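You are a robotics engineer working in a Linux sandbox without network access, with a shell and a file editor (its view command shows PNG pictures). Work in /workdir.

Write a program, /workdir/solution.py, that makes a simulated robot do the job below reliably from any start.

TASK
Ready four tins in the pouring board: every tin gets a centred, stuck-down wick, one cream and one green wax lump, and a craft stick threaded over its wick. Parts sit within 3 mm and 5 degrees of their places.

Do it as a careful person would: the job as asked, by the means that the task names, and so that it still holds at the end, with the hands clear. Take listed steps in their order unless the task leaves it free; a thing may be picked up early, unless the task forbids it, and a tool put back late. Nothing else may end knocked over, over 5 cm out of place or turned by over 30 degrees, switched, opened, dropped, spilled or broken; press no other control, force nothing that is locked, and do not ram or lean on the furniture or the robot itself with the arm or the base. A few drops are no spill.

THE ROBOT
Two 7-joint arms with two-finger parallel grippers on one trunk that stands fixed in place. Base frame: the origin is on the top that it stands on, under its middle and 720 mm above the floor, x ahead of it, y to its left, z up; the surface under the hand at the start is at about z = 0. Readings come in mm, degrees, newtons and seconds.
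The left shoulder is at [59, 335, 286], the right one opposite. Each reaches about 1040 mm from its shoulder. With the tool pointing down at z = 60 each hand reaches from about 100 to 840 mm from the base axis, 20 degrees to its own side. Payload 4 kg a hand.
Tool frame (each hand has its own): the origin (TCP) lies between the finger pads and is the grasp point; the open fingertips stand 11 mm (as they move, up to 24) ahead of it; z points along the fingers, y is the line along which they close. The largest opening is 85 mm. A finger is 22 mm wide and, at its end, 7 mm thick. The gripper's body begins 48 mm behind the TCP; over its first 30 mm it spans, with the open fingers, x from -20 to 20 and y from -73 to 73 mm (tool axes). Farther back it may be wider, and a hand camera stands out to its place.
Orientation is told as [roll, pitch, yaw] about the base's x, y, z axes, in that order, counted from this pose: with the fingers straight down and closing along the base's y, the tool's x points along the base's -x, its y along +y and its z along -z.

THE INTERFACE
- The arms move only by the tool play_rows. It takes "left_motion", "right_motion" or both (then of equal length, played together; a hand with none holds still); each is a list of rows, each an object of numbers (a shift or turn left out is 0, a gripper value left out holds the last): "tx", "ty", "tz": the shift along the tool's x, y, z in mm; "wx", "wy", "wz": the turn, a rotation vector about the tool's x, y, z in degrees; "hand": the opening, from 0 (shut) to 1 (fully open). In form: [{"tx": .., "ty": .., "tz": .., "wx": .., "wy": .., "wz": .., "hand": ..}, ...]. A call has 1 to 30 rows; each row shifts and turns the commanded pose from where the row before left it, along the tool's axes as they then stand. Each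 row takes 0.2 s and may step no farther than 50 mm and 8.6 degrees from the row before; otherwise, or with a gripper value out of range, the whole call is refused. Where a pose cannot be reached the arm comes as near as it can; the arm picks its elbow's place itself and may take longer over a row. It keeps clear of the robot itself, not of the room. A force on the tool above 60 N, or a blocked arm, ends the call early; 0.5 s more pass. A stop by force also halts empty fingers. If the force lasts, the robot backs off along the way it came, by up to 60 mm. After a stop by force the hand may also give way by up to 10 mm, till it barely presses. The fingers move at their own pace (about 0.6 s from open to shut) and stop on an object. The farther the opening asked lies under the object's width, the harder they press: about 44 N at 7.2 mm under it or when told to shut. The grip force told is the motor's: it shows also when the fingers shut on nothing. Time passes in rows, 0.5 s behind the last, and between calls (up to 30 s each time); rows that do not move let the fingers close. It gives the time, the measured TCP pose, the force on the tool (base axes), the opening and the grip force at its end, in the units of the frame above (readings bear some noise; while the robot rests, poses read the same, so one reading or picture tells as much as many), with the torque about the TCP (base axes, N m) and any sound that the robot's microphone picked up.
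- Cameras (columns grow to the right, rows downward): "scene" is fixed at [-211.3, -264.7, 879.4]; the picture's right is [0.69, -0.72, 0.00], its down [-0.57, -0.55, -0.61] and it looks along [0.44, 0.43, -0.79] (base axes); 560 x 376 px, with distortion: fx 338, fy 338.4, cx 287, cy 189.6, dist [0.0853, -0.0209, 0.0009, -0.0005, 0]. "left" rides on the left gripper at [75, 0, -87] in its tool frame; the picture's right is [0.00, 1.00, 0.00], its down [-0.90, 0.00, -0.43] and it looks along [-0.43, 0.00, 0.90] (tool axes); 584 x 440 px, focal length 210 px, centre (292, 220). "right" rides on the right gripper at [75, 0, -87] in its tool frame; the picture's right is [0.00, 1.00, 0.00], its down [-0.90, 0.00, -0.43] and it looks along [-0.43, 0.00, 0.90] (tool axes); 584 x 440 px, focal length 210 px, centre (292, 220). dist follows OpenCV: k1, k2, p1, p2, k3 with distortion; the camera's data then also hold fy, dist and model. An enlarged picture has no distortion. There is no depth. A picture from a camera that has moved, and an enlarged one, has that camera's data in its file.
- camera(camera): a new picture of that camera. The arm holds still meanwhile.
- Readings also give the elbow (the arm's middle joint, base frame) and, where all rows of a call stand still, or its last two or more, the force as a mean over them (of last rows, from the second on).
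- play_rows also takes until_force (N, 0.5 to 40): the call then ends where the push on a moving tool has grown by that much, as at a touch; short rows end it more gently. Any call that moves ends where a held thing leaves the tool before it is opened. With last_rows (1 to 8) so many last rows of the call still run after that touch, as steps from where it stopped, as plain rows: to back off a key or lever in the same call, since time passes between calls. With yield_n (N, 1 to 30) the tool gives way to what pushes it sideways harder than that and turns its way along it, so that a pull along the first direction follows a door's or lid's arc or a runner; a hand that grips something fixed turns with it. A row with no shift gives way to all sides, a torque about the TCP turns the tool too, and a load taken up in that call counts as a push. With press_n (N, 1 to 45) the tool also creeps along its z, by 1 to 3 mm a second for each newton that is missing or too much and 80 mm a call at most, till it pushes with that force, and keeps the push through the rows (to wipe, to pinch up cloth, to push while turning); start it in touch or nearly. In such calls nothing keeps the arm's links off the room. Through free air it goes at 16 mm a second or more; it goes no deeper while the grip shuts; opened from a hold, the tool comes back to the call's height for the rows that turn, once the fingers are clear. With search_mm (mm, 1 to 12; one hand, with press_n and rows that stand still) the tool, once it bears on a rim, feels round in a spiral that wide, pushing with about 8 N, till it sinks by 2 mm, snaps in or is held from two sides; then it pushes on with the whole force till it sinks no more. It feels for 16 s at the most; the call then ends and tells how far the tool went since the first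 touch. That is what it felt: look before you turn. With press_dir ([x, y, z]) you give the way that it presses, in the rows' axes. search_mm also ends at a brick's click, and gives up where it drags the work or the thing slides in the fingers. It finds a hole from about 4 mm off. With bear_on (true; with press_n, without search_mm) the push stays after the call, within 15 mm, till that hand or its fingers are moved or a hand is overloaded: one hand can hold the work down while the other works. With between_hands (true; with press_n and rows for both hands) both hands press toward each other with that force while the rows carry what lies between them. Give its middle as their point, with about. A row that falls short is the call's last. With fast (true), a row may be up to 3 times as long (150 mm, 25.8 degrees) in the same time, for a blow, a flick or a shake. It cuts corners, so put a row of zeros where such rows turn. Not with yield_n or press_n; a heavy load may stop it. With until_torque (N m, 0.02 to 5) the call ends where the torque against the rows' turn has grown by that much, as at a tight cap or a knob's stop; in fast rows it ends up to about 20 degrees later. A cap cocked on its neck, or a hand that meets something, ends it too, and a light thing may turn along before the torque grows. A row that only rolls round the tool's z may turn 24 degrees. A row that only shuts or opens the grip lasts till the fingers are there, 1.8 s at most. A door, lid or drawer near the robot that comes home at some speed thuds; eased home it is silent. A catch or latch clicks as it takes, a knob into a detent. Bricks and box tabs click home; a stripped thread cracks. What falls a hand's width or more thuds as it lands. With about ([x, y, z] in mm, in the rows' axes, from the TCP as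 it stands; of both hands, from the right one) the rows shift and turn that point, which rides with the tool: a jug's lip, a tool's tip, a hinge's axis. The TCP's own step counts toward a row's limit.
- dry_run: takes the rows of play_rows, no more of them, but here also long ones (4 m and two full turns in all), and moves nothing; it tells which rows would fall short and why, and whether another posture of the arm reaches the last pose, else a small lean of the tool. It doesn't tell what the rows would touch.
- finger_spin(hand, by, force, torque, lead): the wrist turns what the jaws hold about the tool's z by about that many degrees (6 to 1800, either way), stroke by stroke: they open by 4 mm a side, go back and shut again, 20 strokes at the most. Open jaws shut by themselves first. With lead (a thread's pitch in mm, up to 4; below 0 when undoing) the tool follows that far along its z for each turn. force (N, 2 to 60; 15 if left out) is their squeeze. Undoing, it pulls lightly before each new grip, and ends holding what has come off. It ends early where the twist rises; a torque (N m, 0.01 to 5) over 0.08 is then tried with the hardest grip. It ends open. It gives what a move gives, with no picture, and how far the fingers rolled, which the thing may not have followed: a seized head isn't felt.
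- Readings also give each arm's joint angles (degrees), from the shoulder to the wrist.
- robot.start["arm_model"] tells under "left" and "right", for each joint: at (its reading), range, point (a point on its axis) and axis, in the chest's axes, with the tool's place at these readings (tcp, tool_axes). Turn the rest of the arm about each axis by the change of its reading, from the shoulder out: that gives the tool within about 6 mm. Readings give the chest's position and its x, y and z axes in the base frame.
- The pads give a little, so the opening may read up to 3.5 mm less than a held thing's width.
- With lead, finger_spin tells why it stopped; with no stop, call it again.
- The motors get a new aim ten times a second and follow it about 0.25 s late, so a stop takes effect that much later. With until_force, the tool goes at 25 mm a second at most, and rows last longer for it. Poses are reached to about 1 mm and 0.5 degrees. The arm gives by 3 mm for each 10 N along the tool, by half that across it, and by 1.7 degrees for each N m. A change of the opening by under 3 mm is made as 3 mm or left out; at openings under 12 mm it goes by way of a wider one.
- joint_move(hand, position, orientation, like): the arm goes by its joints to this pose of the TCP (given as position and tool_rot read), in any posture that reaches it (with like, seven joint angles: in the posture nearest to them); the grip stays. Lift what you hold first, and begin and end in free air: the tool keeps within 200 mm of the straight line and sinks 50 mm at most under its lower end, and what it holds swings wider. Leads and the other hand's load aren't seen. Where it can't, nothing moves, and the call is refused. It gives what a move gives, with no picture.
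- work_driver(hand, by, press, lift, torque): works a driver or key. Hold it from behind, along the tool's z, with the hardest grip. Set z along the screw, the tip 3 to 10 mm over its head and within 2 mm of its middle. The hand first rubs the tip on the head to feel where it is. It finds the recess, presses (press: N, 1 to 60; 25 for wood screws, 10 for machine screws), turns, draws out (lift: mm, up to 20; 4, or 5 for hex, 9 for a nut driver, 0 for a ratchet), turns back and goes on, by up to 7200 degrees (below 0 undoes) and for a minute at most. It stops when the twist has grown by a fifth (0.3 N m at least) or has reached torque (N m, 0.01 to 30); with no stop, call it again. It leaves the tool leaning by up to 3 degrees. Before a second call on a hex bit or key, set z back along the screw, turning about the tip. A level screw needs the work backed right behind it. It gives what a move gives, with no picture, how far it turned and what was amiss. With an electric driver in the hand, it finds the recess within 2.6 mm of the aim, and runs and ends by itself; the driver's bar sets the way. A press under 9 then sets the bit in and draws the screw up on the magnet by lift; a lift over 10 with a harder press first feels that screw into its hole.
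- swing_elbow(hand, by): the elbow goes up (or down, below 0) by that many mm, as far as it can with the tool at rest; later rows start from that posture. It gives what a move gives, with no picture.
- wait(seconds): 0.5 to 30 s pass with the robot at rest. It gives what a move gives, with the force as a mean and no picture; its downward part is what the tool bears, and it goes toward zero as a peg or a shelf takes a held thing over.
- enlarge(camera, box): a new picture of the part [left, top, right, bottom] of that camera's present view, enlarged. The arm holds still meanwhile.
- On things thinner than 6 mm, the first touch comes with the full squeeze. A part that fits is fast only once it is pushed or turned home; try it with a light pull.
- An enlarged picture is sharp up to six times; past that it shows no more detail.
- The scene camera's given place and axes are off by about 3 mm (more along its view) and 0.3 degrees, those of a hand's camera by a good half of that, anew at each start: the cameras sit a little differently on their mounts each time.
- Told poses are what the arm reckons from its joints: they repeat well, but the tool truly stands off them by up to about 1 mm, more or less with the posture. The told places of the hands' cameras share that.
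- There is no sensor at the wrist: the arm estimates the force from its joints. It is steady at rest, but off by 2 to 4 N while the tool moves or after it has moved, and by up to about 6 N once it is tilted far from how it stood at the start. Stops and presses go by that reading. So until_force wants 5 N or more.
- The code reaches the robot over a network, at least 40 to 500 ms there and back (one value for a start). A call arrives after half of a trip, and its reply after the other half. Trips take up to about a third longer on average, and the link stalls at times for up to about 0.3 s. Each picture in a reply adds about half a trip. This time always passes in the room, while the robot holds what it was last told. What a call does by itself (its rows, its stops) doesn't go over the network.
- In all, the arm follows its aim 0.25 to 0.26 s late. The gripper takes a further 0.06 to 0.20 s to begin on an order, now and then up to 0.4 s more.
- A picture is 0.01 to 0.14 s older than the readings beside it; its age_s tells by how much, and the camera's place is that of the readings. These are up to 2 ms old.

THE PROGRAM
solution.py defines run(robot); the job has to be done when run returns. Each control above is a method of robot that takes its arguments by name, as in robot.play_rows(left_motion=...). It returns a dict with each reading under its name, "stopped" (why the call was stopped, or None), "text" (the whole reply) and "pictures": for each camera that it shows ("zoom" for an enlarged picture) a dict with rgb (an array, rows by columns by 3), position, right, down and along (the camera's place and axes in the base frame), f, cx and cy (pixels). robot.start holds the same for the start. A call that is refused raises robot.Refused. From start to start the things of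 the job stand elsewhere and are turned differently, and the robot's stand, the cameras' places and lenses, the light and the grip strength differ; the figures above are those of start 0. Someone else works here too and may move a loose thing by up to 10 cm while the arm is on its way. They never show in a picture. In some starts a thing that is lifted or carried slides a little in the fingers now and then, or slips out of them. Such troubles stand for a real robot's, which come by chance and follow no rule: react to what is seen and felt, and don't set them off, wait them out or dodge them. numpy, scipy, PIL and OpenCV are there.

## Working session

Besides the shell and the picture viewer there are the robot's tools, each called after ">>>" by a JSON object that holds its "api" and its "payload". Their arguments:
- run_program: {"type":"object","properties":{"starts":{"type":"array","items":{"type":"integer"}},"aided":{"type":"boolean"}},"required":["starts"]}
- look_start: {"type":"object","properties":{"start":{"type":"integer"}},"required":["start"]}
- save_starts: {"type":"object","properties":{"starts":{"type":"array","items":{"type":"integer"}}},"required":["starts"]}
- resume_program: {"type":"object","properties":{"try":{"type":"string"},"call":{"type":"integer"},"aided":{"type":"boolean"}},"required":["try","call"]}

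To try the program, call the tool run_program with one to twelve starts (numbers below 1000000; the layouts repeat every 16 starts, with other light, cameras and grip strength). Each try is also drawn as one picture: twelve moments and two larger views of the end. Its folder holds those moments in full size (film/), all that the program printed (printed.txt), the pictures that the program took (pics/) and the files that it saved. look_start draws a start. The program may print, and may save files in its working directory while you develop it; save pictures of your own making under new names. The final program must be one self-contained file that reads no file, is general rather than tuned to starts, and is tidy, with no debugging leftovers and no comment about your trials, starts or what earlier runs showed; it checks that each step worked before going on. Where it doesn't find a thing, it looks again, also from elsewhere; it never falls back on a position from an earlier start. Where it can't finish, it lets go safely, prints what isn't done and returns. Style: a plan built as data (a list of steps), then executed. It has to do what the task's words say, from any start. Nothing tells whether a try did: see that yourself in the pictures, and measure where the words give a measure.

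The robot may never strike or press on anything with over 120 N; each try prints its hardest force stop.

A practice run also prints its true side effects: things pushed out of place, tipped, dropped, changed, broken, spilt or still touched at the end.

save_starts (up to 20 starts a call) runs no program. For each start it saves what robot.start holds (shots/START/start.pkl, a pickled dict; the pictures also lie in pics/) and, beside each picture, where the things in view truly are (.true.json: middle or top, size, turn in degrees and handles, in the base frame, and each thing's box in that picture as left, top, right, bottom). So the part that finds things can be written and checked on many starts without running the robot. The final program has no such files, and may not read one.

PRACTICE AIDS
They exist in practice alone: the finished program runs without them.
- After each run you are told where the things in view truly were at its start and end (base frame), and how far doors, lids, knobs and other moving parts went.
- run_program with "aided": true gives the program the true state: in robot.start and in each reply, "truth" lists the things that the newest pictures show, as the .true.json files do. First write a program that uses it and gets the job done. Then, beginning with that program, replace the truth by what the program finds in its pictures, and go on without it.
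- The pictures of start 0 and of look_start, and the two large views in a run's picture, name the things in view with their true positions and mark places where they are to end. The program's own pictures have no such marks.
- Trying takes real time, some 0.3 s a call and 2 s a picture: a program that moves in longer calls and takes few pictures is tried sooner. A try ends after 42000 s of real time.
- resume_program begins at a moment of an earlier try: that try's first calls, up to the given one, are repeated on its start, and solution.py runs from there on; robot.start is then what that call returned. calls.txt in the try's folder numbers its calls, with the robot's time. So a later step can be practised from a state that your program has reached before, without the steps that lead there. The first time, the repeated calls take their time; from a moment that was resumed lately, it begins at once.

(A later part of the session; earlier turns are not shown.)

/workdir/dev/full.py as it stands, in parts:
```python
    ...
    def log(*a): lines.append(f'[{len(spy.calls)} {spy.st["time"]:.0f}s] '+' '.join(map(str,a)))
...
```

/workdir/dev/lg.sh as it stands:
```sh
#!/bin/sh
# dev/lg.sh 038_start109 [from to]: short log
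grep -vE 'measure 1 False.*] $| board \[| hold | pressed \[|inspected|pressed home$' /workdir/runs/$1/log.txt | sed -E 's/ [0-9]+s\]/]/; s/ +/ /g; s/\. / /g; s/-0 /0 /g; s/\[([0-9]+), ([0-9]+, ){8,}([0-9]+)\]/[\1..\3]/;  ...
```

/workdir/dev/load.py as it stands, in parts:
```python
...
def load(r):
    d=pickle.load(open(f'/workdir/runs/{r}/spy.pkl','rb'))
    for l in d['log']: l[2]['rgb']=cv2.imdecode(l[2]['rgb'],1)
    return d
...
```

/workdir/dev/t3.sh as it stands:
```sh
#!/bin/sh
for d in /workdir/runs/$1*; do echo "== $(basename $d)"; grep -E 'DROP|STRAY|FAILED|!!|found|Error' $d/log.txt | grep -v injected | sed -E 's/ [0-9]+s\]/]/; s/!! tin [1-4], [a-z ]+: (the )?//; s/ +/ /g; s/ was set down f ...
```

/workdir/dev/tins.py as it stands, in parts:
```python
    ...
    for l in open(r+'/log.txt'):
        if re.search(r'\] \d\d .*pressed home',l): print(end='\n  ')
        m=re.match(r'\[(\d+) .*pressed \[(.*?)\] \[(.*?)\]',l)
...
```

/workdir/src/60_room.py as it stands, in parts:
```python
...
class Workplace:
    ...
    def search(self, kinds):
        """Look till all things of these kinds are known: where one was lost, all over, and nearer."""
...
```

>>> {"api": "run_program", "payload": {"starts": [225,226,227,229,230,231,233,234], "aided": true}}

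```text
start 225: the program ran to its end; ended at 2003 s after 1000 calls; force stops 1, the hardest at 60 N; side effects: none; picture: runs/052_start225/film.png
truly, at the start (base frame, mm): pouring board middle [393.0, 220.0, 9.0], turned -30.0 degrees; small gold tin middle [798.0, 402.0, 20.0], turned -14.0 degrees; sticky-footed wick middle [205.0, 207.0, 37.0], turned -72.0 degrees; soy wax lump middle [424.0, 455.0, 9.0], turned -88.0 degrees; green wax lump middle [600.0, 423.0, 9.0], turned -163.0 degrees; drilled craft stick middle [324.0, 69.0, 15.0], turned -129.0 degrees; small gold tin middle [612.0, 534.0, 20.0], turned -9.0 degrees; sticky-footed wick middle [162.0, 193.0, 37.0], turned -72.0 degrees; soy wax lump middle [587.0, 687.0, 9.0], turned -123.0 degrees; green wax lump middle [713.0, 527.0, 15.0], turned 174.0 degrees; drilled craft stick middle [294.0, 32.0, 15.0], turned -129.0 degrees; small gold tin middle [616.0, 307.0, 20.0], turned -87.0 degrees; sticky-footed wick middle [118.0, 179.0, 37.0], turned -72.0 degrees; soy wax lump middle [493.0, 536.0, 9.0], turned -170.0 degrees; green wax lump middle [767.0, 513.0, 15.0], turned -26.0 degrees; drilled craft stick middle [263.0, -5.0, 15.0], turned -129.0 degrees
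truly, at the end (base frame, mm): pouring board middle [393.0, 220.0, 9.0], turned -30.0 degrees; small gold tin middle [294.0, 278.0, 28.0], turned -164.0 degrees; sticky-footed wick middle [359.0, 240.0, 44.0], turned 174.0 degrees; soy wax lump middle [424.0, 455.0, 9.0], turned -88.0 degrees; green wax lump middle [600.0, 423.0, 9.0], turned -163.0 degrees; drilled craft stick middle [324.0, 69.0, 15.0], turned -129.0 degrees; small gold tin middle [426.0, 202.0, 28.0], turned -68.0 degrees; sticky-footed wick middle [492.0, 164.0, 45.0], turned 33.0 degrees; drilled craft stick middle [294.0, 32.0, 15.0], turned -129.0 degrees; small gold tin middle [360.0, 239.0, 28.0], turned -90.0 degrees; sticky-footed wick middle [427.0, 202.0, 45.0], turned 160.0 degrees; soy wax lump middle [493.0, 536.0, 9.0], turned -170.0 degrees; drilled craft stick middle [263.0, -5.0, 15.0], turned -129.0 degrees; small gold tin middle [492.0, 164.0, 28.0], turned -92.0 degrees; sticky-footed wick middle [317.0, 329.0, 12.0], turned 141.0 degrees; soy wax lump middle [497.0, 632.0, 9.0], turned 68.0 degrees

start 226: the program ran to its end; ended at 1875 s after 962 calls; force stops 0; side effects: none; picture: runs/052_start226/film.png
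truly, at the start (base frame, mm): pouring board middle [271.0, 374.0, 9.0], turned 48.0 degrees; small gold tin middle [433.0, 253.0, 20.0], turned -30.0 degrees; sticky-footed wick middle [260.0, 180.0, 37.0], turned -51.0 degrees; soy wax lump middle [684.0, 699.0, 9.0], turned 23.0 degrees; green wax lump middle [354.0, 330.0, 9.0], turned -104.0 degrees; drilled craft stick middle [390.0, 50.0, 15.0], turned -136.0 degrees; small gold tin middle [584.0, 748.0, 20.0], turned -122.0 degrees; sticky-footed wick middle [224.0, 151.0, 37.0], turned -51.0 degrees; soy wax lump middle [606.0, 453.0, 9.0], turned 139.0 degrees; green wax lump middle [584.0, 581.0, 9.0], turned -132.0 degrees; drilled craft stick middle [355.0, 17.0, 15.0], turned -136.0 degrees; small gold tin middle [412.0, 141.0, 20.0], turned -169.0 degrees; sticky-footed wick middle [188.0, 122.0, 37.0], turned -51.0 degrees; soy wax lump middle [516.0, 461.0, 9.0], turned 77.0 degrees; green wax lump middle [702.0, 358.0, 9.0], turned 99.0 degrees; drilled craft stick middle [321.0, -16.0, 15.0], turned -136.0 degrees
truly, at the end (base frame, mm): pouring board middle [275.0, 375.0, 9.0], turned 48.0 degrees; small gold tin middle [351.0, 460.0, 28.0], turned 3.0 degrees; sticky-footed wick middle [351.0, 460.0, 45.0], turned -65.0 degrees; soy wax lump middle [311.0, 416.0, 20.0], turned 48.0 degrees; green wax lump middle [187.0, 278.0, 20.0], turned 48.0 degrees; drilled craft stick middle [390.0, 50.0, 15.0], turned -136.0 degrees; small gold tin middle [199.0, 291.0, 28.0], turned 91.0 degrees; sticky-footed wick middle [300.0, 403.0, 45.0], turned -16.0 degrees; soy wax lump middle [210.0, 304.0, 20.0], turned -132.0 degrees; green wax lump middle [340.0, 447.0, 20.0], turned 138.0 degrees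; drilled craft stick middle [355.0, 17.0, 15.0], turned -136.0 degrees; small gold tin middle [300.0, 403.0, 28.0], turned -121.0 degrees; sticky-footed wick middle [249.0, 347.0, 44.0], turned -16.0 degrees; soy wax lump middle [363.0, 472.0, 20.0], turned 138.0 degrees; green wax lump middle [238.0, 334.0, 19.0], turned 48.0 degrees; drilled craft stick middle [321.0, -16.0, 15.0], turned -136.0 degrees

start 227: the program ran to its end; ended at 1746 s after 1030 calls; force stops 0; side effects: none; picture: runs/052_start227/film.png
truly, at the start (base frame, mm): pouring board middle [254.0, 109.0, 9.0], turned 174.0 degrees; small gold tin middle [30.0, 541.0, 20.0], turned -79.0 degrees; sticky-footed wick middle [139.0, 0.0, 37.0], turned 14.0 degrees; soy wax lump middle [466.0, 509.0, 9.0], turned 116.0 degrees; green wax lump middle [434.0, 345.0, 9.0], turned -66.0 degrees; drilled craft stick middle [372.0, -20.0, 15.0], turned -115.0 degrees; small gold tin middle [371.0, 277.0, 20.0], turned -82.0 degrees; sticky-footed wick middle [151.0, -45.0, 37.0], turned 14.0 degrees; green wax lump middle [286.0, 296.0, 9.0], turned -4.0 degrees; drilled craft stick middle [352.0, -63.0, 15.0], turned -115.0 degrees; small gold tin middle [376.0, 419.0, 20.0], turned -18.0 degrees; sticky-footed wick middle [162.0, -89.0, 37.0], turned 14.0 degrees; soy wax lump middle [474.0, 277.0, 9.0], turned -70.0 degrees; drilled craft stick middle [332.0, -107.0, 15.0], turned -115.0 degrees; small gold tin middle [400.0, 712.0, 20.0], turned -26.0 degrees; sticky-footed wick middle [173.0, -134.0, 37.0], turned 14.0 degrees
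truly, at the end (base frame, mm): pouring board middle [253.0, 109.0, 9.0], turned 174.0 degrees; small gold tin middle [367.0, 96.0, 28.0], turned -100.0 degrees; sticky-footed wick middle [367.0, 95.0, 44.0], turned 17.0 degrees; drilled craft stick middle [362.0, 34.0, 33.0], turned 174.0 degrees; small gold tin middle [140.0, 122.0, 28.0], turned -89.0 degrees; drilled craft stick middle [140.0, 121.0, 49.0], turned -6.0 degrees; small gold tin middle [216.0, 113.0, 28.0], turned -10.0 degrees; green wax lump middle [383.0, 93.0, 19.0], turned -7.0 degrees; drilled craft stick middle [291.0, 104.0, 49.0], turned 175.0 degrees; small gold tin middle [291.0, 104.0, 28.0], turned -107.0 degrees; drilled craft stick middle [216.0, 112.0, 49.0], turned -6.0 degrees; wax lump board middle [314.0, 575.0, 3.0], turned -66.0 degrees

start 229: the program ran to its end; ended at 892 s after 579 calls; force stops 0; side effects: none; picture: runs/052_start229/film.png
truly, at the start (base frame, mm): pouring board middle [456.0, 387.0, 9.0], turned 31.0 degrees; small gold tin middle [471.0, 594.0, 20.0], turned -48.0 degrees; sticky-footed wick middle [235.0, 251.0, 37.0], turned -17.0 degrees; soy wax lump middle [798.0, 645.0, 15.0], turned -51.0 degrees; green wax lump middle [803.0, 564.0, 15.0], turned -123.0 degrees; drilled craft stick middle [439.0, 107.0, 15.0], turned -138.0 degrees; small gold tin middle [627.0, 533.0, 20.0], turned -112.0 degrees; sticky-footed wick middle [221.0, 208.0, 37.0], turned -17.0 degrees; soy wax lump middle [691.0, 321.0, 9.0], turned -59.0 degrees; green wax lump middle [575.0, 598.0, 9.0], turned -115.0 degrees; drilled craft stick middle [403.0, 75.0, 15.0], turned -138.0 degrees; small gold tin middle [748.0, 525.0, 20.0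], turned -33.0 degrees; sticky-footed wick middle [208.0, 164.0, 37.0], turned -17.0 degrees; soy wax lump middle [941.0, 661.0, 9.0], turned 117.0 degrees; green wax lump middle [681.0, 444.0, 9.0], turned 75.0 degrees; drilled craft stick middle [367.0, 43.0, 15.0], turned -138.0 degrees
truly, at the end (base frame, mm): pouring board middle [456.0, 388.0, 9.0], turned 31.0 degrees; small gold tin middle [489.0, 407.0, 28.0], turned -63.0 degrees; sticky-footed wick middle [468.0, 440.0, 33.0], turned -14.0 degrees; soy wax lump middle [798.0, 645.0, 15.0], turned -51.0 degrees; green wax lump middle [803.0, 564.0, 15.0], turned -123.0 degrees; drilled craft stick middle [439.0, 107.0, 15.0], turned -138.0 degrees; small gold tin middle [554.0, 447.0, 28.0], turned -126.0 degrees; sticky-footed wick middle [489.0, 407.0, 44.0], turned 59.0 degrees; soy wax lump middle [691.0, 321.0, 9.0], turned -59.0 degrees; green wax lump middle [575.0, 598.0, 9.0], turned -115.0 degrees; drilled craft stick middle [403.0, 75.0, 15.0], turned -138.0 degrees; small gold tin middle [423.0, 368.0, 28.0], turned -92.0 degrees; sticky-footed wick middle [555.0, 447.0, 45.0], turned -16.0 degrees; soy wax lump middle [941.0, 661.0, 9.0], turned 117.0 degrees; green wax lump middle [681.0, 444.0, 9.0], turned 75.0 degrees; drilled craft stick middle [367.0, 43.0, 15.0], turned -138.0 degrees

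start 230: the program ran to its end; ended at 895 s after 551 calls; force stops 0; side effects: none; picture: runs/052_start230/film.png
truly, at the start (base frame, mm): pouring board middle [270.0, 11.0, 9.0], turned -79.0 degrees; small gold tin middle [351.0, 556.0, 20.0], turned -33.0 degrees; soy wax lump middle [160.0, 120.0, 9.0], turned 53.0 degrees; green wax lump middle [168.0, 382.0, 9.0], turned 41.0 degrees; drilled craft stick middle [357.0, -262.0, 15.0], turned -53.0 degrees; small gold tin middle [543.0, -42.0, 20.0], turned -69.0 degrees; sticky-footed wick middle [193.0, -271.0, 37.0], turned 29.0 degrees; soy wax lump middle [441.0, -7.0, 9.0], turned -113.0 degrees; green wax lump middle [249.0, 298.0, 9.0], turned -172.0 degrees; drilled craft stick middle [386.0, -301.0, 15.0], turned -53.0 degrees; small gold tin middle [375.0, 284.0, 20.0], turned 117.0 degrees; sticky-footed wick middle [215.0, -312.0, 37.0], turned 29.0 degrees; soy wax lump middle [488.0, 370.0, 9.0], turned 19.0 degrees; green wax lump middle [286.0, 356.0, 15.0], turned 175.0 degrees; drilled craft stick middle [415.0, -339.0, 15.0], turned -53.0 degrees; small gold tin middle [571.0, 60.0, 20.0], turned 164.0 degrees
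truly, at the end (base frame, mm): pouring board middle [270.0, 10.0, 9.0], turned -79.0 degrees; small gold tin middle [292.0, -102.0, 28.0], turned -82.0 degrees; sticky-footed wick middle [263.0, 47.0, 45.0], turned 59.0 degrees; soy wax lump middle [244.0, 139.0, 20.0], turned 101.0 degrees; green wax lump middle [168.0, 382.0, 9.0], turned 41.0 degrees; drilled craft stick middle [357.0, -262.0, 15.0], turned -53.0 degrees; small gold tin middle [248.0, 122.0, 28.0], turned -58.0 degrees; sticky-footed wick middle [278.0, -28.0, 45.0], turned 29.0 degrees; soy wax lump middle [260.0, 64.0, 20.0], turned 11.0 degrees; green wax lump middle [249.0, 298.0, 9.0], turned -172.0 degrees; drilled craft stick middle [386.0, -301.0, 15.0], turned -53.0 degrees; small gold tin middle [277.0, -27.0, 28.0], turned 38.0 degrees; sticky-footed wick middle [248.0, 122.0, 45.0], turned 40.0 degrees; soy wax lump middle [274.0, -11.0, 20.0], turned 101.0 degrees; green wax lump middle [286.0, 356.0, 15.0], turned 175.0 degrees; drilled craft stick middle [415.0, -339.0, 15.0], turned -53.0 degrees

start 231: the program ran to its end; ended at 1697 s after 922 calls; force stops 0; side effects: none; picture: runs/052_start231/film.png
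truly, at the start (base frame, mm): pouring board middle [514.0, 52.0, 9.0], turned -37.0 degrees; small gold tin middle [400.0, 418.0, 20.0], turned 170.0 degrees; sticky-footed wick middle [204.0, 274.0, 37.0], turned -59.0 degrees; soy wax lump middle [464.0, 347.0, 9.0], turned 37.0 degrees; green wax lump middle [699.0, 423.0, 9.0], turned -132.0 degrees; drilled craft stick middle [280.0, 136.0, 15.0], turned -140.0 degrees; small gold tin middle [657.0, 239.0, 20.0], turned -72.0 degrees; sticky-footed wick middle [164.0, 250.0, 37.0], turned -59.0 degrees; soy wax lump middle [687.0, 488.0, 9.0], turned 38.0 degrees; green wax lump middle [643.0, 433.0, 9.0], turned -175.0 degrees; drilled craft stick middle [243.0, 105.0, 15.0], turned -140.0 degrees; small gold tin middle [535.0, 363.0, 20.0], turned -139.0 degrees; sticky-footed wick middle [125.0, 226.0, 37.0], turned -59.0 degrees; soy wax lump middle [510.0, 479.0, 9.0], turned -49.0 degrees; green wax lump middle [529.0, 172.0, 9.0], turned -151.0 degrees; drilled craft stick middle [206.0, 74.0, 15.0], turned -140.0 degrees
truly, at the end (base frame, mm): pouring board middle [515.0, 54.0, 9.0], turned -37.0 degrees; small gold tin middle [485.0, 77.0, 28.0], turned 148.0 degrees; soy wax lump middle [559.0, 20.0, 20.0], turned -127.0 degrees; green wax lump middle [471.0, 87.0, 19.0], turned -126.0 degrees; drilled craft stick middle [489.0, 5.0, 15.0], turned 153.0 degrees; small gold tin middle [605.0, -16.0, 28.0], turned -139.0 degrees; soy wax lump middle [438.0, 112.0, 20.0], turned -38.0 degrees; green wax lump middle [531.0, 41.0, 20.0], turned -128.0 degrees; drilled craft stick middle [604.0, -18.0, 76.0], turned -39.0 degrees; small gold tin middle [545.0, 31.0, 28.0], turned 138.0 degrees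; sticky-footed wick middle [425.0, 123.0, 45.0], turned -94.0 degrees; soy wax lump middle [498.0, 66.0, 19.0], turned -127.0 degrees; drilled craft stick middle [512.0, -40.0, 12.0], turned -49.0 degrees; small gold tin middle [424.0, 123.0, 28.0], turned 50.0 degrees; sticky-footed wick middle [485.0, 77.0, 45.0], turned -109.0 degrees; green wax lump middle [412.0, 133.0, 20.0], turned -38.0 degrees

start 233: the program ran to its end; ended at 873 s after 556 calls; force stops 0; side effects: none; picture: runs/052_start233/film.png
truly, at the start (base frame, mm): pouring board middle [310.0, 293.0, 9.0], turned -90.0 degrees; small gold tin middle [413.0, 652.0, 20.0], turned 142.0 degrees; sticky-footed wick middle [203.0, 112.0, 37.0], turned 5.0 degrees; soy wax lump middle [446.0, 558.0, 9.0], turned -26.0 degrees; green wax lump middle [517.0, 452.0, 9.0], turned 2.0 degrees; drilled craft stick middle [471.0, 68.0, 15.0], turned -123.0 degrees; small gold tin middle [371.0, 549.0, 20.0], turned -100.0 degrees; sticky-footed wick middle [207.0, 66.0, 37.0], turned 5.0 degrees; soy wax lump middle [273.0, 855.0, 9.0], turned 6.0 degrees; green wax lump middle [220.0, 433.0, 9.0], turned 83.0 degrees; drilled craft stick middle [446.0, 27.0, 15.0], turned -123.0 degrees; small gold tin middle [118.0, 435.0, 20.0], turned 139.0 degrees; sticky-footed wick middle [210.0, 20.0, 37.0], turned 5.0 degrees; soy wax lump middle [413.0, 724.0, 9.0], turned -136.0 degrees; green wax lump middle [289.0, 614.0, 8.0], turned 172.0 degrees; drilled craft stick middle [420.0, -13.0, 15.0], turned -123.0 degrees
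truly, at the end (base frame, mm): pouring board middle [309.0, 293.0, 9.0], turned -90.0 degrees; small gold tin middle [309.0, 255.0, 28.0], turned 98.0 degrees; sticky-footed wick middle [309.0, 407.0, 44.0], turned 99.0 degrees; soy wax lump middle [446.0, 558.0, 9.0], turned -26.0 degrees; green wax lump middle [517.0, 452.0, 9.0], turned 2.0 degrees; drilled craft stick middle [471.0, 68.0, 15.0], turned -123.0 degrees; small gold tin middle [309.0, 331.0, 28.0], turned -100.0 degrees; sticky-footed wick middle [285.0, 358.0, 34.0], turned -130.0 degrees; soy wax lump middle [273.0, 855.0, 9.0], turned 6.0 degrees; green wax lump middle [220.0, 433.0, 9.0], turned 83.0 degrees; drilled craft stick middle [446.0, 27.0, 15.0], turned -123.0 degrees; small gold tin middle [309.0, 178.0, 28.0], turned 154.0 degrees; sticky-footed wick middle [309.0, 330.0, 44.0], turned 35.0 degrees; soy wax lump middle [413.0, 724.0, 9.0], turned -136.0 degrees; green wax lump middle [289.0, 614.0, 8.0], turned 172.0 degrees; drilled craft stick middle [420.0, -13.0, 15.0], turned -123.0 degrees

start 234: the program ran to its end; ended at 1335 s after 750 calls; force stops 1, the hardest at 88 N; side effects: none; picture: runs/052_start234/film.png
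truly, at the start (base frame, mm): pouring board middle [325.0, 199.0, 9.0], turned -86.0 degrees; small gold tin middle [475.0, 205.0, 20.0], turned 57.0 degrees; sticky-footed wick middle [198.0, -42.0, 37.0], turned -31.0 degrees; soy wax lump middle [201.0, 246.0, 9.0], turned -34.0 degrees; green wax lump middle [402.0, 745.0, 9.0], turned 91.0 degrees; drilled craft stick middle [366.0, -36.0, 15.0], turned -65.0 degrees; small gold tin middle [355.0, 509.0, 20.0], turned 20.0 degrees; sticky-footed wick middle [174.0, -82.0, 37.0], turned -31.0 degrees; green wax lump middle [184.0, 404.0, 9.0], turned 80.0 degrees; drilled craft stick middle [387.0, -80.0, 15.0], turned -65.0 degrees; small gold tin middle [40.0, 563.0, 20.0], turned -142.0 degrees; sticky-footed wick middle [151.0, -122.0, 37.0], turned -31.0 degrees; soy wax lump middle [457.0, 592.0, 9.0], turned -111.0 degrees; green wax lump middle [446.0, 356.0, 9.0], turned 85.0 degrees; drilled craft stick middle [408.0, -123.0, 15.0], turned -65.0 degrees; small gold tin middle [263.0, 460.0, 20.0], turned -8.0 degrees
truly, at the end (base frame, mm): pouring board middle [325.0, 200.0, 9.0], turned -86.0 degrees; small gold tin middle [317.0, 314.0, 28.0], turned 91.0 degrees; sticky-footed wick middle [317.0, 314.0, 44.0], turned -12.0 degrees; soy wax lump middle [325.0, 200.0, 51.0], turned 7.0 degrees; green wax lump middle [402.0, 745.0, 9.0], turned 91.0 degrees; drilled craft stick middle [366.0, -36.0, 15.0], turned -65.0 degrees; small gold tin middle [333.0, 86.0, 28.0], turned -48.0 degrees; sticky-footed wick middle [322.0, 238.0, 45.0], turned -22.0 degrees; soy wax lump middle [316.0, 331.0, 19.0], turned -86.0 degrees; green wax lump middle [184.0, 404.0, 9.0], turned 80.0 degrees;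 drilled craft stick middle [387.0, -80.0, 15.0], turned -65.0 degrees; small gold tin middle [328.0, 162.0, 28.0], turned -93.0 degrees; sticky-footed wick middle [329.0, 162.0, 45.0], turned -20.0 degrees; soy wax lump middle [327.0, 179.0, 20.0], turned -86.0 degrees; green wax lump middle [446.0, 356.0, 9.0], turned 85.0 degrees; drilled craft stick middle [408.0, -123.0, 15.0], turned -65.0 degrees
```

```bash
cd /workdir && dev/t3.sh 052 2000
```

```text
== 052_start225
[39] found [92] tin NL [122] left arm was stopped: stopped in row 7 (left hand): the force on the tool  [140] tin NW [223] DROP wick 0 0.09 [([-35,82,4],95)] [275] DROP wick 1 0.94 [([-111,83,4],95),([-14,1,39],48)] [279] STRAY wick 1 [ 0 0 14 0 0 176] 0.9 [356] DROP wick 2 0.7 [] [386] found [404] wick relay [423] wick relay [445] no wick can be reached [533] found [533] no wick can be reached [606] found [606] no wick can be reached [681] found [681] no wick can be reached [756] found [756] no wick can be reached [831] found [831] no wick can be reached [909] found [909] no wick can be reached [980] found [980] no wick can be reached [980] FAILED tin 4,wick 

== 052_start226
[38] found [298] DROP cream 0 0.81 [([9,-10,21],174)] [301] STRAY cream 0 [ 9 -9 10 0 0 -21] 0.81 [356] DROP cream 1 -0.12 [([71,68,8],90)] [420] cream relay [450] DROP cream 2 -0.35 [([-5,68,8],90)] [455] STRAY cream 3 [ -12 0 15 0 0 -176] 0.75 [512] found [516] cream NL [526] cream was drawn clear for a better grip [547] cream relay [566] DROP cream 3 0.14 [([110,58,9],0)] [587] found [633] DROP green 0 0.42 [([-88,-79,9],0)] [689] DROP green 1 0.32 [] [737] found [754] green relay [775] DROP green 2 0.79 [] [813] green relay [842] found [846] green NL [865] green relay [884] DROP green 3 1.1 [([18,0,20],0)] [892] STRAY green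 3 [17 0 6 0 0 -1] 0.93 

== 052_start227
[37] found [290] cream relay [552] DROP stick 0 0.85 [([18,-50,17],7)] [555] STRAY stick 0 [ 18 -49 15 2 -3 63] 0.89 [564] STRAY stick 0 [ 11 -57 14 7 -11 59] 0.97 [574] STRAY stick 0 [ 11 -57 13 6 -10 59] 0.97 [622] DROP stick 1 1.04 [([-65,-58,14],15)] [626] STRAY stick 1 [ 0 0 48 0 0 89] 0.97 [696] DROP stick 2 0.97 [([-140,-58,14],15),([23,-60,14],166)] [700] STRAY stick 2 [ 23 -59 13 7 -11 69] 0.98 [708] STRAY stick 3 [-47 -51 20 3 -5 71] 0.79 [717] STRAY stick 2 [ 24 -59 14 7 -11 69] 0.97 [724] STRAY stick 3 [-48 -51 20 2 -3 71] 0.79 [734] STRAY stick 2 [ 20 -64 13 7 -10 69] 0.98 [741] STRAY stick 3 [-48 -50 21 0 0 72] 0.71 [751] found [758] stick NL [777] stick relay [806] stick NL [825] stick relay [846] DROP stick 3 0.52 [([3,-62,33],27)] [850] STRAY stick 3 [ 3 -47 44 14 -13 88] 0.72 [859] STRAY stick 3 [ 3 -47 45 12 -12 88] 0.74 [868] STRAY stick 3 [ 3 -47 44 13 -13 88] 0.76 [891] found [895] stick NW [1030] found [1030] no stick was found [1030] FAILED tin 4,stick 

== 052_start229
[37] found [99] tin jammed [229] DROP wick 0 0.47 [] [281] DROP wick 1 0.34 [([1,-39,33],28)] [348] found [353] wick NW [371] wick relay [391] wick relay [412] DROP wick 2 0.71 [([-76,-39,33],28)] [416] STRAY wick 1 [ 38 -9 19 0 0 148] 0.91 [455] wick NL [462] wick NL [474] fingers missed the wick [479] wick NL [486] wick NL [494] wick NL [502] wick NL [514] fingers missed the wick [522] wick NL [534] fingers missed the wick [539] wick NL [546] wick NL [555] wick NL [563] wick NL [571] wick NL [579] wick NL [579] FAILED tin 4,wick 

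== 052_start230
[47] found [315] DROP cream 0 0.39 [([67,-67,9],180)] [377] DROP cream 1 -0.16 [([65,-4,21],172)] [383] STRAY cream 2 [ -12 -5 19 0 0 -157] 0.69 [438] DROP cream 2 0.58 [] [442] STRAY cream 2 [37 0 20 0 0 89] 0.79 [442] cream on the board cannot be reached [444] STRAY cream 3 [-36 0 21 0 0 89] 0.8 [444] cream on the board cannot be reached [448] STRAY cream 2 [37 0 18 0 0 89] 0.86 [448] cream on the board cannot be reached [450] STRAY cream 3 [-38 0 19 0 0 87] 0.71 [450] cream on the board cannot be reached [454] STRAY cream 2 [37 0 18 0 0 90] 0.8 [454] cream on the board cannot be reached [456] STRAY cream 3 [-37 -1 19 0 0 89] 0.8 [456] cream on the board cannot be reached [486] found [486] no cream can be reached [490] STRAY cream 2 [37 0 19 0 0 90] 0.97 [490] cream on the board cannot be reached [492] STRAY cream 3 [-36 -1 18 0 0 89] 0.75 [492] cream on the board cannot be reached [496] STRAY cream 2 [38 0 17 0 0 89] 0.83 [496] cream on the board cannot be reached [498] STRAY cream 3 [-36 -1 19 0 0 89] 0.83 [498] cream on the board cannot be reached [502] STRAY cream 2 [38 -1 17 0 0 90] 0.8 [502] cream on the board cannot be reached [504] STRAY cream 3 [-36 -1 19 0 0 90] 0.73 [504] cream on the board cannot be reached [551] found [551] no cream can be reached [551] FAILED tin 4,cream 

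== 052_start231
[43] found [513] DROP stick 0 0.08 [([-1,-91,10],9)] [515] STRAY stick 0 [ 0 -87 17 7 7 -93] 0.86 [525] STRAY stick 0 [ 0 -90 14 8 8 -92] 0.96 [534] STRAY stick 0 [ 0 -90 14 8 8 -92] 0.96 [580] DROP stick 1 -0.44 [([-5,61,30],31)] [582] STRAY stick 0 [ -1 -88 17 8 8 -92] 0.81 [596] STRAY stick 0 [ -1 -88 17 8 8 -92] 0.81 [603] STRAY stick 1 [ -6 40 44 -11 -9 -97] 0.67 [614] STRAY stick 0 [ -1 -88 17 8 8 -92] 0.81 [621] STRAY stick 1 [ -5 41 44 -12 -9 -97] 0.66 [672] found [676] stick NL [680] stick NL [691] fingers missed the stick [709] stick relay [730] DROP stick 2 0.64 [([-39,50,17],9),([-94,76,12],11)] [732] STRAY stick 1 [ 36 49 17 -6 -6 -88] 0.94 [739] STRAY stick 2 [-39 50 16 -12 -11 -88] 0.91 [748] STRAY stick 1 [ 36 51 17 -11 -12 -87] 0.97 [755] STRAY stick 2 [-39 50 16 -11 -11 -88] 0.94 [764] STRAY stick 1 [ 36 50 17 -11 -12 -87] 0.98 [771] STRAY stick 2 [-39 50 15 -12 -10 -88] 0.93 [788] stick was drawn clear for a better grip [794] stick NL [805] fingers missed the stick [810] stick NW [820] stick was drawn clear for a better grip [826] stick NW [884] found [891] stick NL [896] stick NL [907] fingers missed the stick [919] fingers missed the stick [919] FAILED tin 3,stick 

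== 052_start233
[42] found [202] DROP wick 0 0.97 [([12,11,44],0)] [204] STRAY wick 0 [12 9 19 0 0 89] 0.69 [257] DROP wick 1 -0.46 [([-27,-22,35],121)] [322] DROP wick 2 -0.19 [([-103,-23,35],121),([-37,65,34],0)] [353] found [375] no wick can be reached [412] found [412] no wick can be reached [556] found [556] no wick was found [556] FAILED tin 4,wick 

== 052_start234
[38] found [80] left arm was stopped: stopped in row 5 (left hand): the force on the tool p [105] it slipped out of the fingers [192] found [337] DROP cream 0 0.95 [([15,7,19],90)] [339] STRAY cream 0 [ 14 7 14 0 0 116] 0.79 [356] cream NL [411] DROP cream 1 0.3 [([39,0,51],53)] [415] STRAY cream 1 [37 0 34 0 0 90] 0.7 [415] cream on the board cannot be reached [483] cream relay [502] DROP cream 2 0.94 [([-38,0,51],53),([14,-2,20],96)] [504] STRAY cream 1 [36 0 37 0 0 91] 0.73 [504] cream on the board cannot be reached [506] STRAY cream 2 [-38 0 37 0 0 92] 0.97 [506] cream on the board cannot be reached [510] STRAY cream 1 [41 0 36 0 0 93] 0.75 [510] cream on the board cannot be reached [512] STRAY cream 2 [14 0 12 0 0 81] 0.83 [529] STRAY cream 1 [36 0 36 0 0 92] 0.73 [529] cream on the board cannot be reached [531] STRAY cream 2 [-44 -1 12 0 0 94] 0.71 [531] cream on the board cannot be reached [537] cream NL [554] cream relay [603] found [603] no cream can be reached [607] STRAY cream 1 [36 0 37 0 0 91] 0.75 [607] cream on the board cannot be reached [609] STRAY cream 2 [-38 0 37 0 0 91] 0.91 [609] cream on the board cannot be reached [613] STRAY cream 1 [40 0 36 0 0 93] 0.73 [613] cream on the board cannot be reached [615] STRAY cream 2 [-44 -1 9 0 0 94] 0.7 [615] cream on the board cannot be reached [619] STRAY cream 1 [36 0 35 0 0 91] 0.73 [619] cream on the board cannot be reached [621] STRAY cream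 2 [-44 -1 10 0 0 94] 0.69 [621] cream on the board cannot be reached [750] found [750] no cream was found [750] FAILED tin 4,cream 
```

```bash
cd /workdir && dev/lg.sh 052_start234 38 215 | cut -c1-220; sed -n '72,84p' runs/052_start234/calls.txt | cut -c1-260; dev/lg.sh 052_start225 85 160 | cut -c1-200
```

```text
[38] found [1..0]
[40] 01 tin 1, set in
[57] measure 2 True 0 [474.7 204.9 0 0 0 0 ] [95 90 23] 
[62] took left cost 260 grip 0.0 open 58.0 inhand [-0.4 0 -0.2 0.1 0 0 ]
[68] let go [ -0.1 -0.3 7.8 0.2 -0.1 119.9]
[80] !! the left arm was stopped: stopped in row 5 (left hand): the force on the tool passed its limit at 88 N (the read
[92] 03 tin 2, set in
[99] measure 2 True 0 [355.5 509.1 0 0 0 0 ] [93 89 35] 
[104] took left cost 208 grip 0.0 open 58.8 inhand [-0.5 0 0.2 0.2 0.1 0.2]
[105] !! it slipped out of the fingers
[118] measure 2 True 0 [11, 92] [263.3 460.4 0 0 0 0 ] [92 92 29] 
[128] took left cost 287 grip 0.0 open 58.8 inhand [-0.2 0 0.1 -0.1 0.1 -0.2]
[134] let go [-0.2 -0.2 6.6 0 0.1 0.1]
[148] 05 tin 3, set in
[156] measure 2 True 0 [11, 88] [ 39.9 563 0 0 0 0 ] [93 88 53] 
[166] took left cost 410 grip 105.0 open 58.5 inhand [ 0.3 0 0.2 0.1 0 0 ]
[173] let go [ -0.4 0.1 6.5 -0.1 0 164.9]
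[188] 07 tin 4, set in
[192] found [1..0]
[200] measure 2 True 0 [14, 94] [415.6 414.8 0 0 0 0 ] [95 90 16] 
[210] took left cost 180 grip 0.0 open 58.8 inhand [ 0.3 0 0.1 -0.1 0.1 -0.2]
72 129.0 s enlarge
73 130.7 s play_rows
74 132.5 s joint_move
75 132.7 s enlarge
76 134.4 s joint_move
77 135.4 s play_rows
78 137.8 s play_rows
79 140.4 s play_rows
80 142.1 s play_rows
81 143.5 s play_rows
82 146.0 s play_rows
83 147.2 s play_rows
84 149.0 s joint_move
[92] measure 2 False 0 [616 306.9 0 0 0 0 ] [50 0 0] 
[92] !! the tin does not lie as it was seen
[100] measure 2 True 0 [612.3 534 0 0 0 0 ] [95 90 39] 
[105] took left cost 233 grip 0.0 open 58.9 inhand [ 0.1 0 -0.8 0 0 0.2]
[111] let go [ -0.2 -0.2 6.4 0 0.1 -149.8]
[122] !! the left arm was stopped: stopped in row 7 (left hand): the force on the tool passed its limit at 60 N (the rea
[135] 05 tin 3, set in
[140] !! the tin is not where it was seen
[147] measure 2 True 0 [547.5 331.2 0 0 0 0 ] [95 92 27] 
[152] took left cost 157 grip 0.0 open 58.9 inhand [ 0.2 0 -0.5 0.1 -0.1 0 ]
[158] let go [ 0 0.6 6.2 0 0 -149.9]
```

```bash
cd /workdir && grep -n "pressed" runs/052_start234/log.txt | head -8; grep -n "^\[80 " runs/052_start234/log.txt | cut -c1-700; cat dev/spy.py | head -50; grep -h "pressed \[" runs/0[45]*/log.txt | sed -E 's/.*pressed//' | python3 -c "
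import sys,re,numpy as np
A=np.array([[float(x) for x in re.findall(r'-?[\d.]+',l)] for l in sys.stdin]);print(len(A));print(np.percentile(A,[0,1,5,50,95,99,100],axis=0).round(1))"
```

```text
10:[72 129s] 02 tin 1, pressed home
12:[79 140s]   pressed [-0.2 -0.1  2.5] [-2.1  1.3 35.8]
13:[80 142s] !! tin 1, pressed home: the left arm was stopped: stopped in row 5 (left hand): the force on the tool passed its limit at 88 N (the readings are from after the stop); the commanded pose is now the measured one
15:[89 157s]   pressed [-1.2  0.2 -0.4] [-1.6  1.2 26.6]
16:[90 159s]   pressed [-1.3  0.3 -0.7] [-3.9  1.5 46.7]
27:[138 228s] 04 tin 2, pressed home
29:[145 239s]   pressed [ 0.  -0.2 -0.4] [ 1.1  0.9 26.4]
30:[146 241s]   pressed [-0.1 -0.2 -0.6] [-0.8  0.7 45.4]
13:[80 142s] !! tin 1, pressed home: the left arm was stopped: stopped in row 5 (left hand): the force on the tool passed its limit at 88 N (the readings are from after the stop); the commanded pose is now the measured one

# ---- dev only: record every call
import pickle, traceback
class Spy:
    def __init__(s, robot):
        s.r = robot; s.start = robot.start; s.Refused = robot.Refused; s.log = []; s.calls = []; s.tag = ''
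        s.st = {k: v for k, v in robot.start.items() if k != 'pictures'}; s.truth = robot.start.get('truth'); s.extra = {}
    def __getattr__(s, name):
        def call(**kw):
            rep = getattr(s.r, name)(**kw)
            s.truth = rep.get('truth', s.truth)
            if name in ('camera', 'enlarge'):
                s.log.append((s.tag, kw['camera'], dict(p := list(rep['pictures'].values())[0], rgb=cv2.imencode('.jpg', p['rgb'], [1, 96])[1]), dict(s.st, call=len(s.calls) + 1), rep.get('truth')))
            else:
                s.st = {k: v for k, v in rep.items() if k != 'pictures'}
            s.calls.append((s.tag, name, kw, {k: v for k, v in rep.items() if k != 'pictures'}))
            return rep
        return call
    def save(s):
        pickle.dump(dict(log=s.log, calls=s.calls, extra=s.extra), open('spy.pkl', 'wb'))
580
[[-4.2 -2.5 -2.  -8.5 -9.4 21.3]
 [-1.8 -1.7 -1.6 -7.5 -7.6 22.3]
 [-1.  -0.8 -1.1 -6.4 -4.8 23.8]
 [-0.1 -0.1 -0.6 -1.7  0.2 40. ]
 [ 0.6  0.7  1.6  1.3  3.6 48.5]
 [ 2.2  2.2  4.4  2.9  4.9 50.9]
 [ 3.8  4.1  6.4  4.2  6.5 58.2]]
```

```bash
cd /workdir && grep -B2 "passed its limit" runs/0[2345]*/log.txt | grep -v '^--' | grep -E 'limit|pressed \[' | sed -E 's/runs\///; s/\/log.txt//; s/the (left|right) arm was stopped: stopped in//; s/\(the readings.*//; s/\((left|right) hand\): the force on the tool passed its//' | cut -c1-130 | tail -60; python3 - <<'E'
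import pickle
s=pickle.load(open('/workdir/runs/052_start234/spy.pkl','rb'))
for c in s['calls'][77:81]:
    print(c[1],[round(r['tz'],1) for r in c[2].get('left_motion',[])],c[3]['left_position'],c[3]['left_contact_force'],c[3]['left_torque'])
print(s['calls'][79][3]['text'][:900])
E
```

```text
034_start85:<run_path>.Trouble:  row 1  limit at 63 N 
034_start90:[74 146s] !! tin 1, pressed home:  row 13  limit at 60 N 
034_start95:[76 126s] !! tin 1, pressed home:  row 15  limit at 60 N 
036_start80:[117 255s] !! tin 2, pressed home:  row 12  limit at 60 N 
036_start99:[77 136s] !! tin 1, pressed home:  row 8  limit at 60 N 
043_start135:[158 252s] !! tin 3, pressed home:  row 10  limit at 60 N 
045_start143:[157 240s] !! tin 2, pressed home:  row 8  limit at 60 N 
050_start224:[532 902s] !! tin 3, pressed home:  row 13  limit at 60 N 
052_start225:[122 201s] !! tin 2, pressed home:  row 7  limit at 60 N 
052_start234-[79 140s]   pressed [-0.2 -0.1  2.5] [-2.1  1.3 35.8]
052_start234:[80 142s] !! tin 1, pressed home:  row 5  limit at 88 N 
play_rows [4.8, 4.8, 4.8, 4.8, 4.8, 4.8, 4.8, 4.8] [317.6, 312.1, 46.4] [-1.3, 1.1, -0.4] [-0.24, -0.36, 0.07]
play_rows [3.5, 3.5, 2.9, 2.9, 2.9, 2.9, 2.9, 0.0, 0.0, 0.0] [316.9, 312.1, 37.4] [-2.1, 1.3, 35.8] [-0.3, -0.06, 0.05]
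play_rows [2.0, 2.0, 0.0, 0.0, 0.0] [316.0, 312.3, 34.9] [-0.8, 1.9, 4.0] [-0.18, -0.14, -0.13]
play_rows [0.0] [314.6, 313.0, 35.0] [-2.9, 3.0, 5.1] [-0.09, -0.14, -0.27]
time: 142.1
left_position: [316.0, 312.3, 34.9]
left_tool_rot: [0.4, 0.0, -115.8]
left_contact_force: [-0.8, 1.9, 4.0]
left_mean force: [-2.69, 1.62, 42.46]
left_torque: [-0.18, -0.14, -0.13]
left_opening: 0.0
left_finger_force: 27.6
left_joint angles: [3.6, 28.9, 0.2, 141.7, -1.5, 9.1, -66.2]
left_elbow: [263.1, 322.8, 654.0]
right_position: [42.3, -589.4, 450.1]
right_tool_rot: [0.0, 0.0, -29.5]
right_contact_force: [-0.7, -0.5, 0.5]
right_mean force: [-0.62, -0.35, 0.55]
right_torque: [0.23, -0.24, -0.04]
right_opening: 85.2
right_finger_force: 0.2
right_joint angles: [-89.1, -6.9, 4.2, 86.6, 0.5, 100.2, -116.1]
right_elbow: [54.1, -280.2, 704.1]
left joints allow a turn about the tool's z of: [330.0, -180.0]
chest position: [0.0, -0.1, 285.9]
chest axes: [[1.0, 0.0, 0.0], [0.0, 1.0, 0.0], [0.0, 0.0, 1.0]]
stops so far: 1, the hardest at 88 N
stopped in row 5 (left hand): the force on
```

```bash
cd /workdir && python3 - <<'E'
import glob,re
n=0
for f in sorted(glob.glob('runs/0[45]*/log.txt')):
    cur=None;G=[]
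    for l in open(f):
        if re.search(r'\] \d\d tin \d, ',l):
            cur=[] if 'pressed home' in l else None
            if cur is not None:G.append(cur)
        elif cur is not None:
            if 'pressed [' in l:
                v=[float(x) for x in re.findall(r'-?[\d.]+',l.split('pressed')[1])];c=int(l[1:].split()[0]);cur.append((c,v[2],round(v[5])))
            elif '!!' in l: cur.append((0,9,'J' if 'jam' in l else 'STOP'))
    for g in G:
        n+=1
        if g and g[0][1]>0.5:
            s='';last=0
            for c,z,F in g:
                s+=(F+' ' if c==0 else ('| ' if last and c!=last+1 else '')+f'{z}@{F} ');last=c
            print(f[5:17],s)
print(n)
E
```

```text
042_start114 5.1@35 4.2@41 4.1@46 | 6.1@31 5.8@37 -1.1@30 | -0.7@24 -1.0@39 -1.0@44 J -0.5@26 -0.6@41 -0.6@46 
042_start114 2.6@35 2.4@44 | -1.2@26 -1.7@46 J -0.8@26 -1.2@46 
042_start117 1.7@28 -0.2@37 -0.3@46 
042_start82/ 4.6@30 3.3@35 2.8@41 | -0.7@23 -0.9@37 STOP -0.6@24 -0.8@39 -0.8@43 
042_start82/ 3.1@35 2.9@43 | -1.6@21 -2.0@44 J -0.8@25 -1.1@45 
043_start128 3.8@31 3.7@38 3.5@44 | 0.3@24 0.1@34 0.0@41 J 0.4@27 0.3@40 0.2@46 
043_start128 6.4@36 0.1@31 0.0@47 
043_start135 STOP -0.6@27 -0.9@43 -1.0@48 
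044_start139 STOP STOP STOP STOP STOP STOP STOP STOP 
044_start141 1.5@28 -0.1@38 -0.2@46 
045_start143 STOP -0.1@26 -0.4@43 -0.5@49 
045_start146 4.1@31 -0.1@33 -0.3@44 
045_start146 2.6@37 -0.7@36 -0.9@51 
050_start224 STOP 
050_start224 1.2@25 1.0@36 0.9@41 | 0.7@24 0.4@36 0.3@42 | 1.5@26 1.2@37 1.1@42 | 0.8@24 0.7@36 0.6@41 J 1.3@24 1.2@35 1.2@40 | 1.6@26 1.4@38 1.3@43 J 1.1@26 1.0@39 0.9@44 | 1.8@27 1.6@37 1.5@42 J STOP -0.7@24 -0.9@38 -1.0@44 
050_start225 1.0@27 -0.6@37 -0.6@47 
050_start229 3.1@34 -0.8@35 -1.0@51 
050_start231 5.6@32 -0.6@28 -0.7@44 
051_start224 1.1@28 -0.6@38 -0.7@46 
051_start225 0.7@24 -0.5@37 -0.5@44 
051_start228 3.1@35 -0.9@36 -1.1@52 
051_start229 0.8@27 -0.5@37 -0.5@44 
052_start225 0.7@26 -0.6@36 -0.6@46 
052_start225 STOP -0.5@26 -0.6@41 -0.6@48 
052_start225 2.6@32 2.5@42 -1.1@39 
052_start227 0.6@30 -0.6@43 -0.7@54 
052_start229 4.4@32 2.6@37 2.5@46 | 0.1@22 -0.5@36 -0.6@43 J -0.3@24 -0.7@38 -0.7@45 
052_start234 2.5@36 STOP -0.4@27 -0.7@47 
212
```

```bash
cd /workdir && dev/lg.sh 052_start225 356 540 | cut -c1-200; python3 - <<'E'
import pickle,numpy as np
s=pickle.load(open('/workdir/runs/052_start225/spy.pkl','rb'))
for tag,cam,p,st,tr in s['log']:
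    if 440<st['call']<540:
        print(st['call'],np.int32(p['position']),[ (t['centre'],t['tilt']) for t in tr if 'wick' in t['name'] and t.get('tilt',0)>5][:1])
E
```

```text
[356] DROP wick 2 0.7 []
[356] !! injected
[386] found [1..0]
[393] measure 2 True 6 [60, 84] [480.3 75.1 0 0 0 13.6] [86 80 39] 
[399] took left cost 1071 grip 900.0 open 2.3 inhand [0 0 -0.4 -0.1 -0.1 0 ]
[402] let go [443.9 39.5 -0.1 0 0 0 ]
[404] !! the wick was set down for a better grip
[412] measure 2 True 6 [70, 82] [443.9 40 0 0 0 -0.2] [ 79 71 103] 
[418] took left cost 422 grip 250 open 2.3 inhand [-34 0.1 4.6 0.2 95.4 -0.2]
[421] let go [205.1 207.6 3.1 0.1 0 134.9]
[423] !! the wick was set down for a better grip
[430] measure 2 True 2 [12, 97] [205.8 207.5 4 0 0 134.9] [96 95 67] 
[435] took left cost 229 grip 105.0 open 2.3 inhand [-0.3 0 -0.2 0 0.1 -0.1]
[442] let go [ 0.2 0.3 -10.2 0.2 -0.1 -135 ]
[445] 12 tin 4, wick
[445] !! no wick can be reached
[533] found [1..0]
[533] !! no wick can be reached
445 [360 239 224] []
447 [350 257 218] []
449 [284 294 218] []
451 [348 260 258] []
453 [282 297 258] []
455 [349 258 238] []
457 [283 296 239] []
459 [302 359 303] []
460 [302 359 303] []
462 [340 273 299] []
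463 [340 273 299] []
464 [340 273 299] []
465 [340 273 299] []
467 [308 327 299] []
468 [308 327 299] []
470 [415 221 299] []
471 [415 221 299] []
473 [359 278 299] []
474 [359 278 299] []
475 [359 278 299] []
476 [359 278 299] []
478 [349 478 469] []
479 [349 478 469] []
481 [150 237 469] []
482 [151 237 469] []
484 [401 -11 469] []
485 [401 -11 469] []
487 [641 229 469] []
488 [641 229 469] []
490 [779 432 464] []
491 [779 432 464] []
493 [528 681 464] []
494 [528 681 464] []
499 [-110   40  464] []
500 [-110   40  464] []
505 [ 132 -329  470] []
506 [ 132 -329  470] []
509 [-108 -570  470] []
510 [-108 -570  471] []
512 [-358 -320  470] []
513 [-358 -320  470] []
520 [305 207 300] []
521 [305 207 300] []
523 [212 319 296] []
524 [212 319 297] []
527 [304 523 299] []
528 [304 524 299] []
529 [304 524 299] []
531 [427 401 299] []
532 [427 401 299] []
533 [427 401 299] []
535 [349 257 218] []
537 [283 295 218] []
539 [348 259 258] []
```

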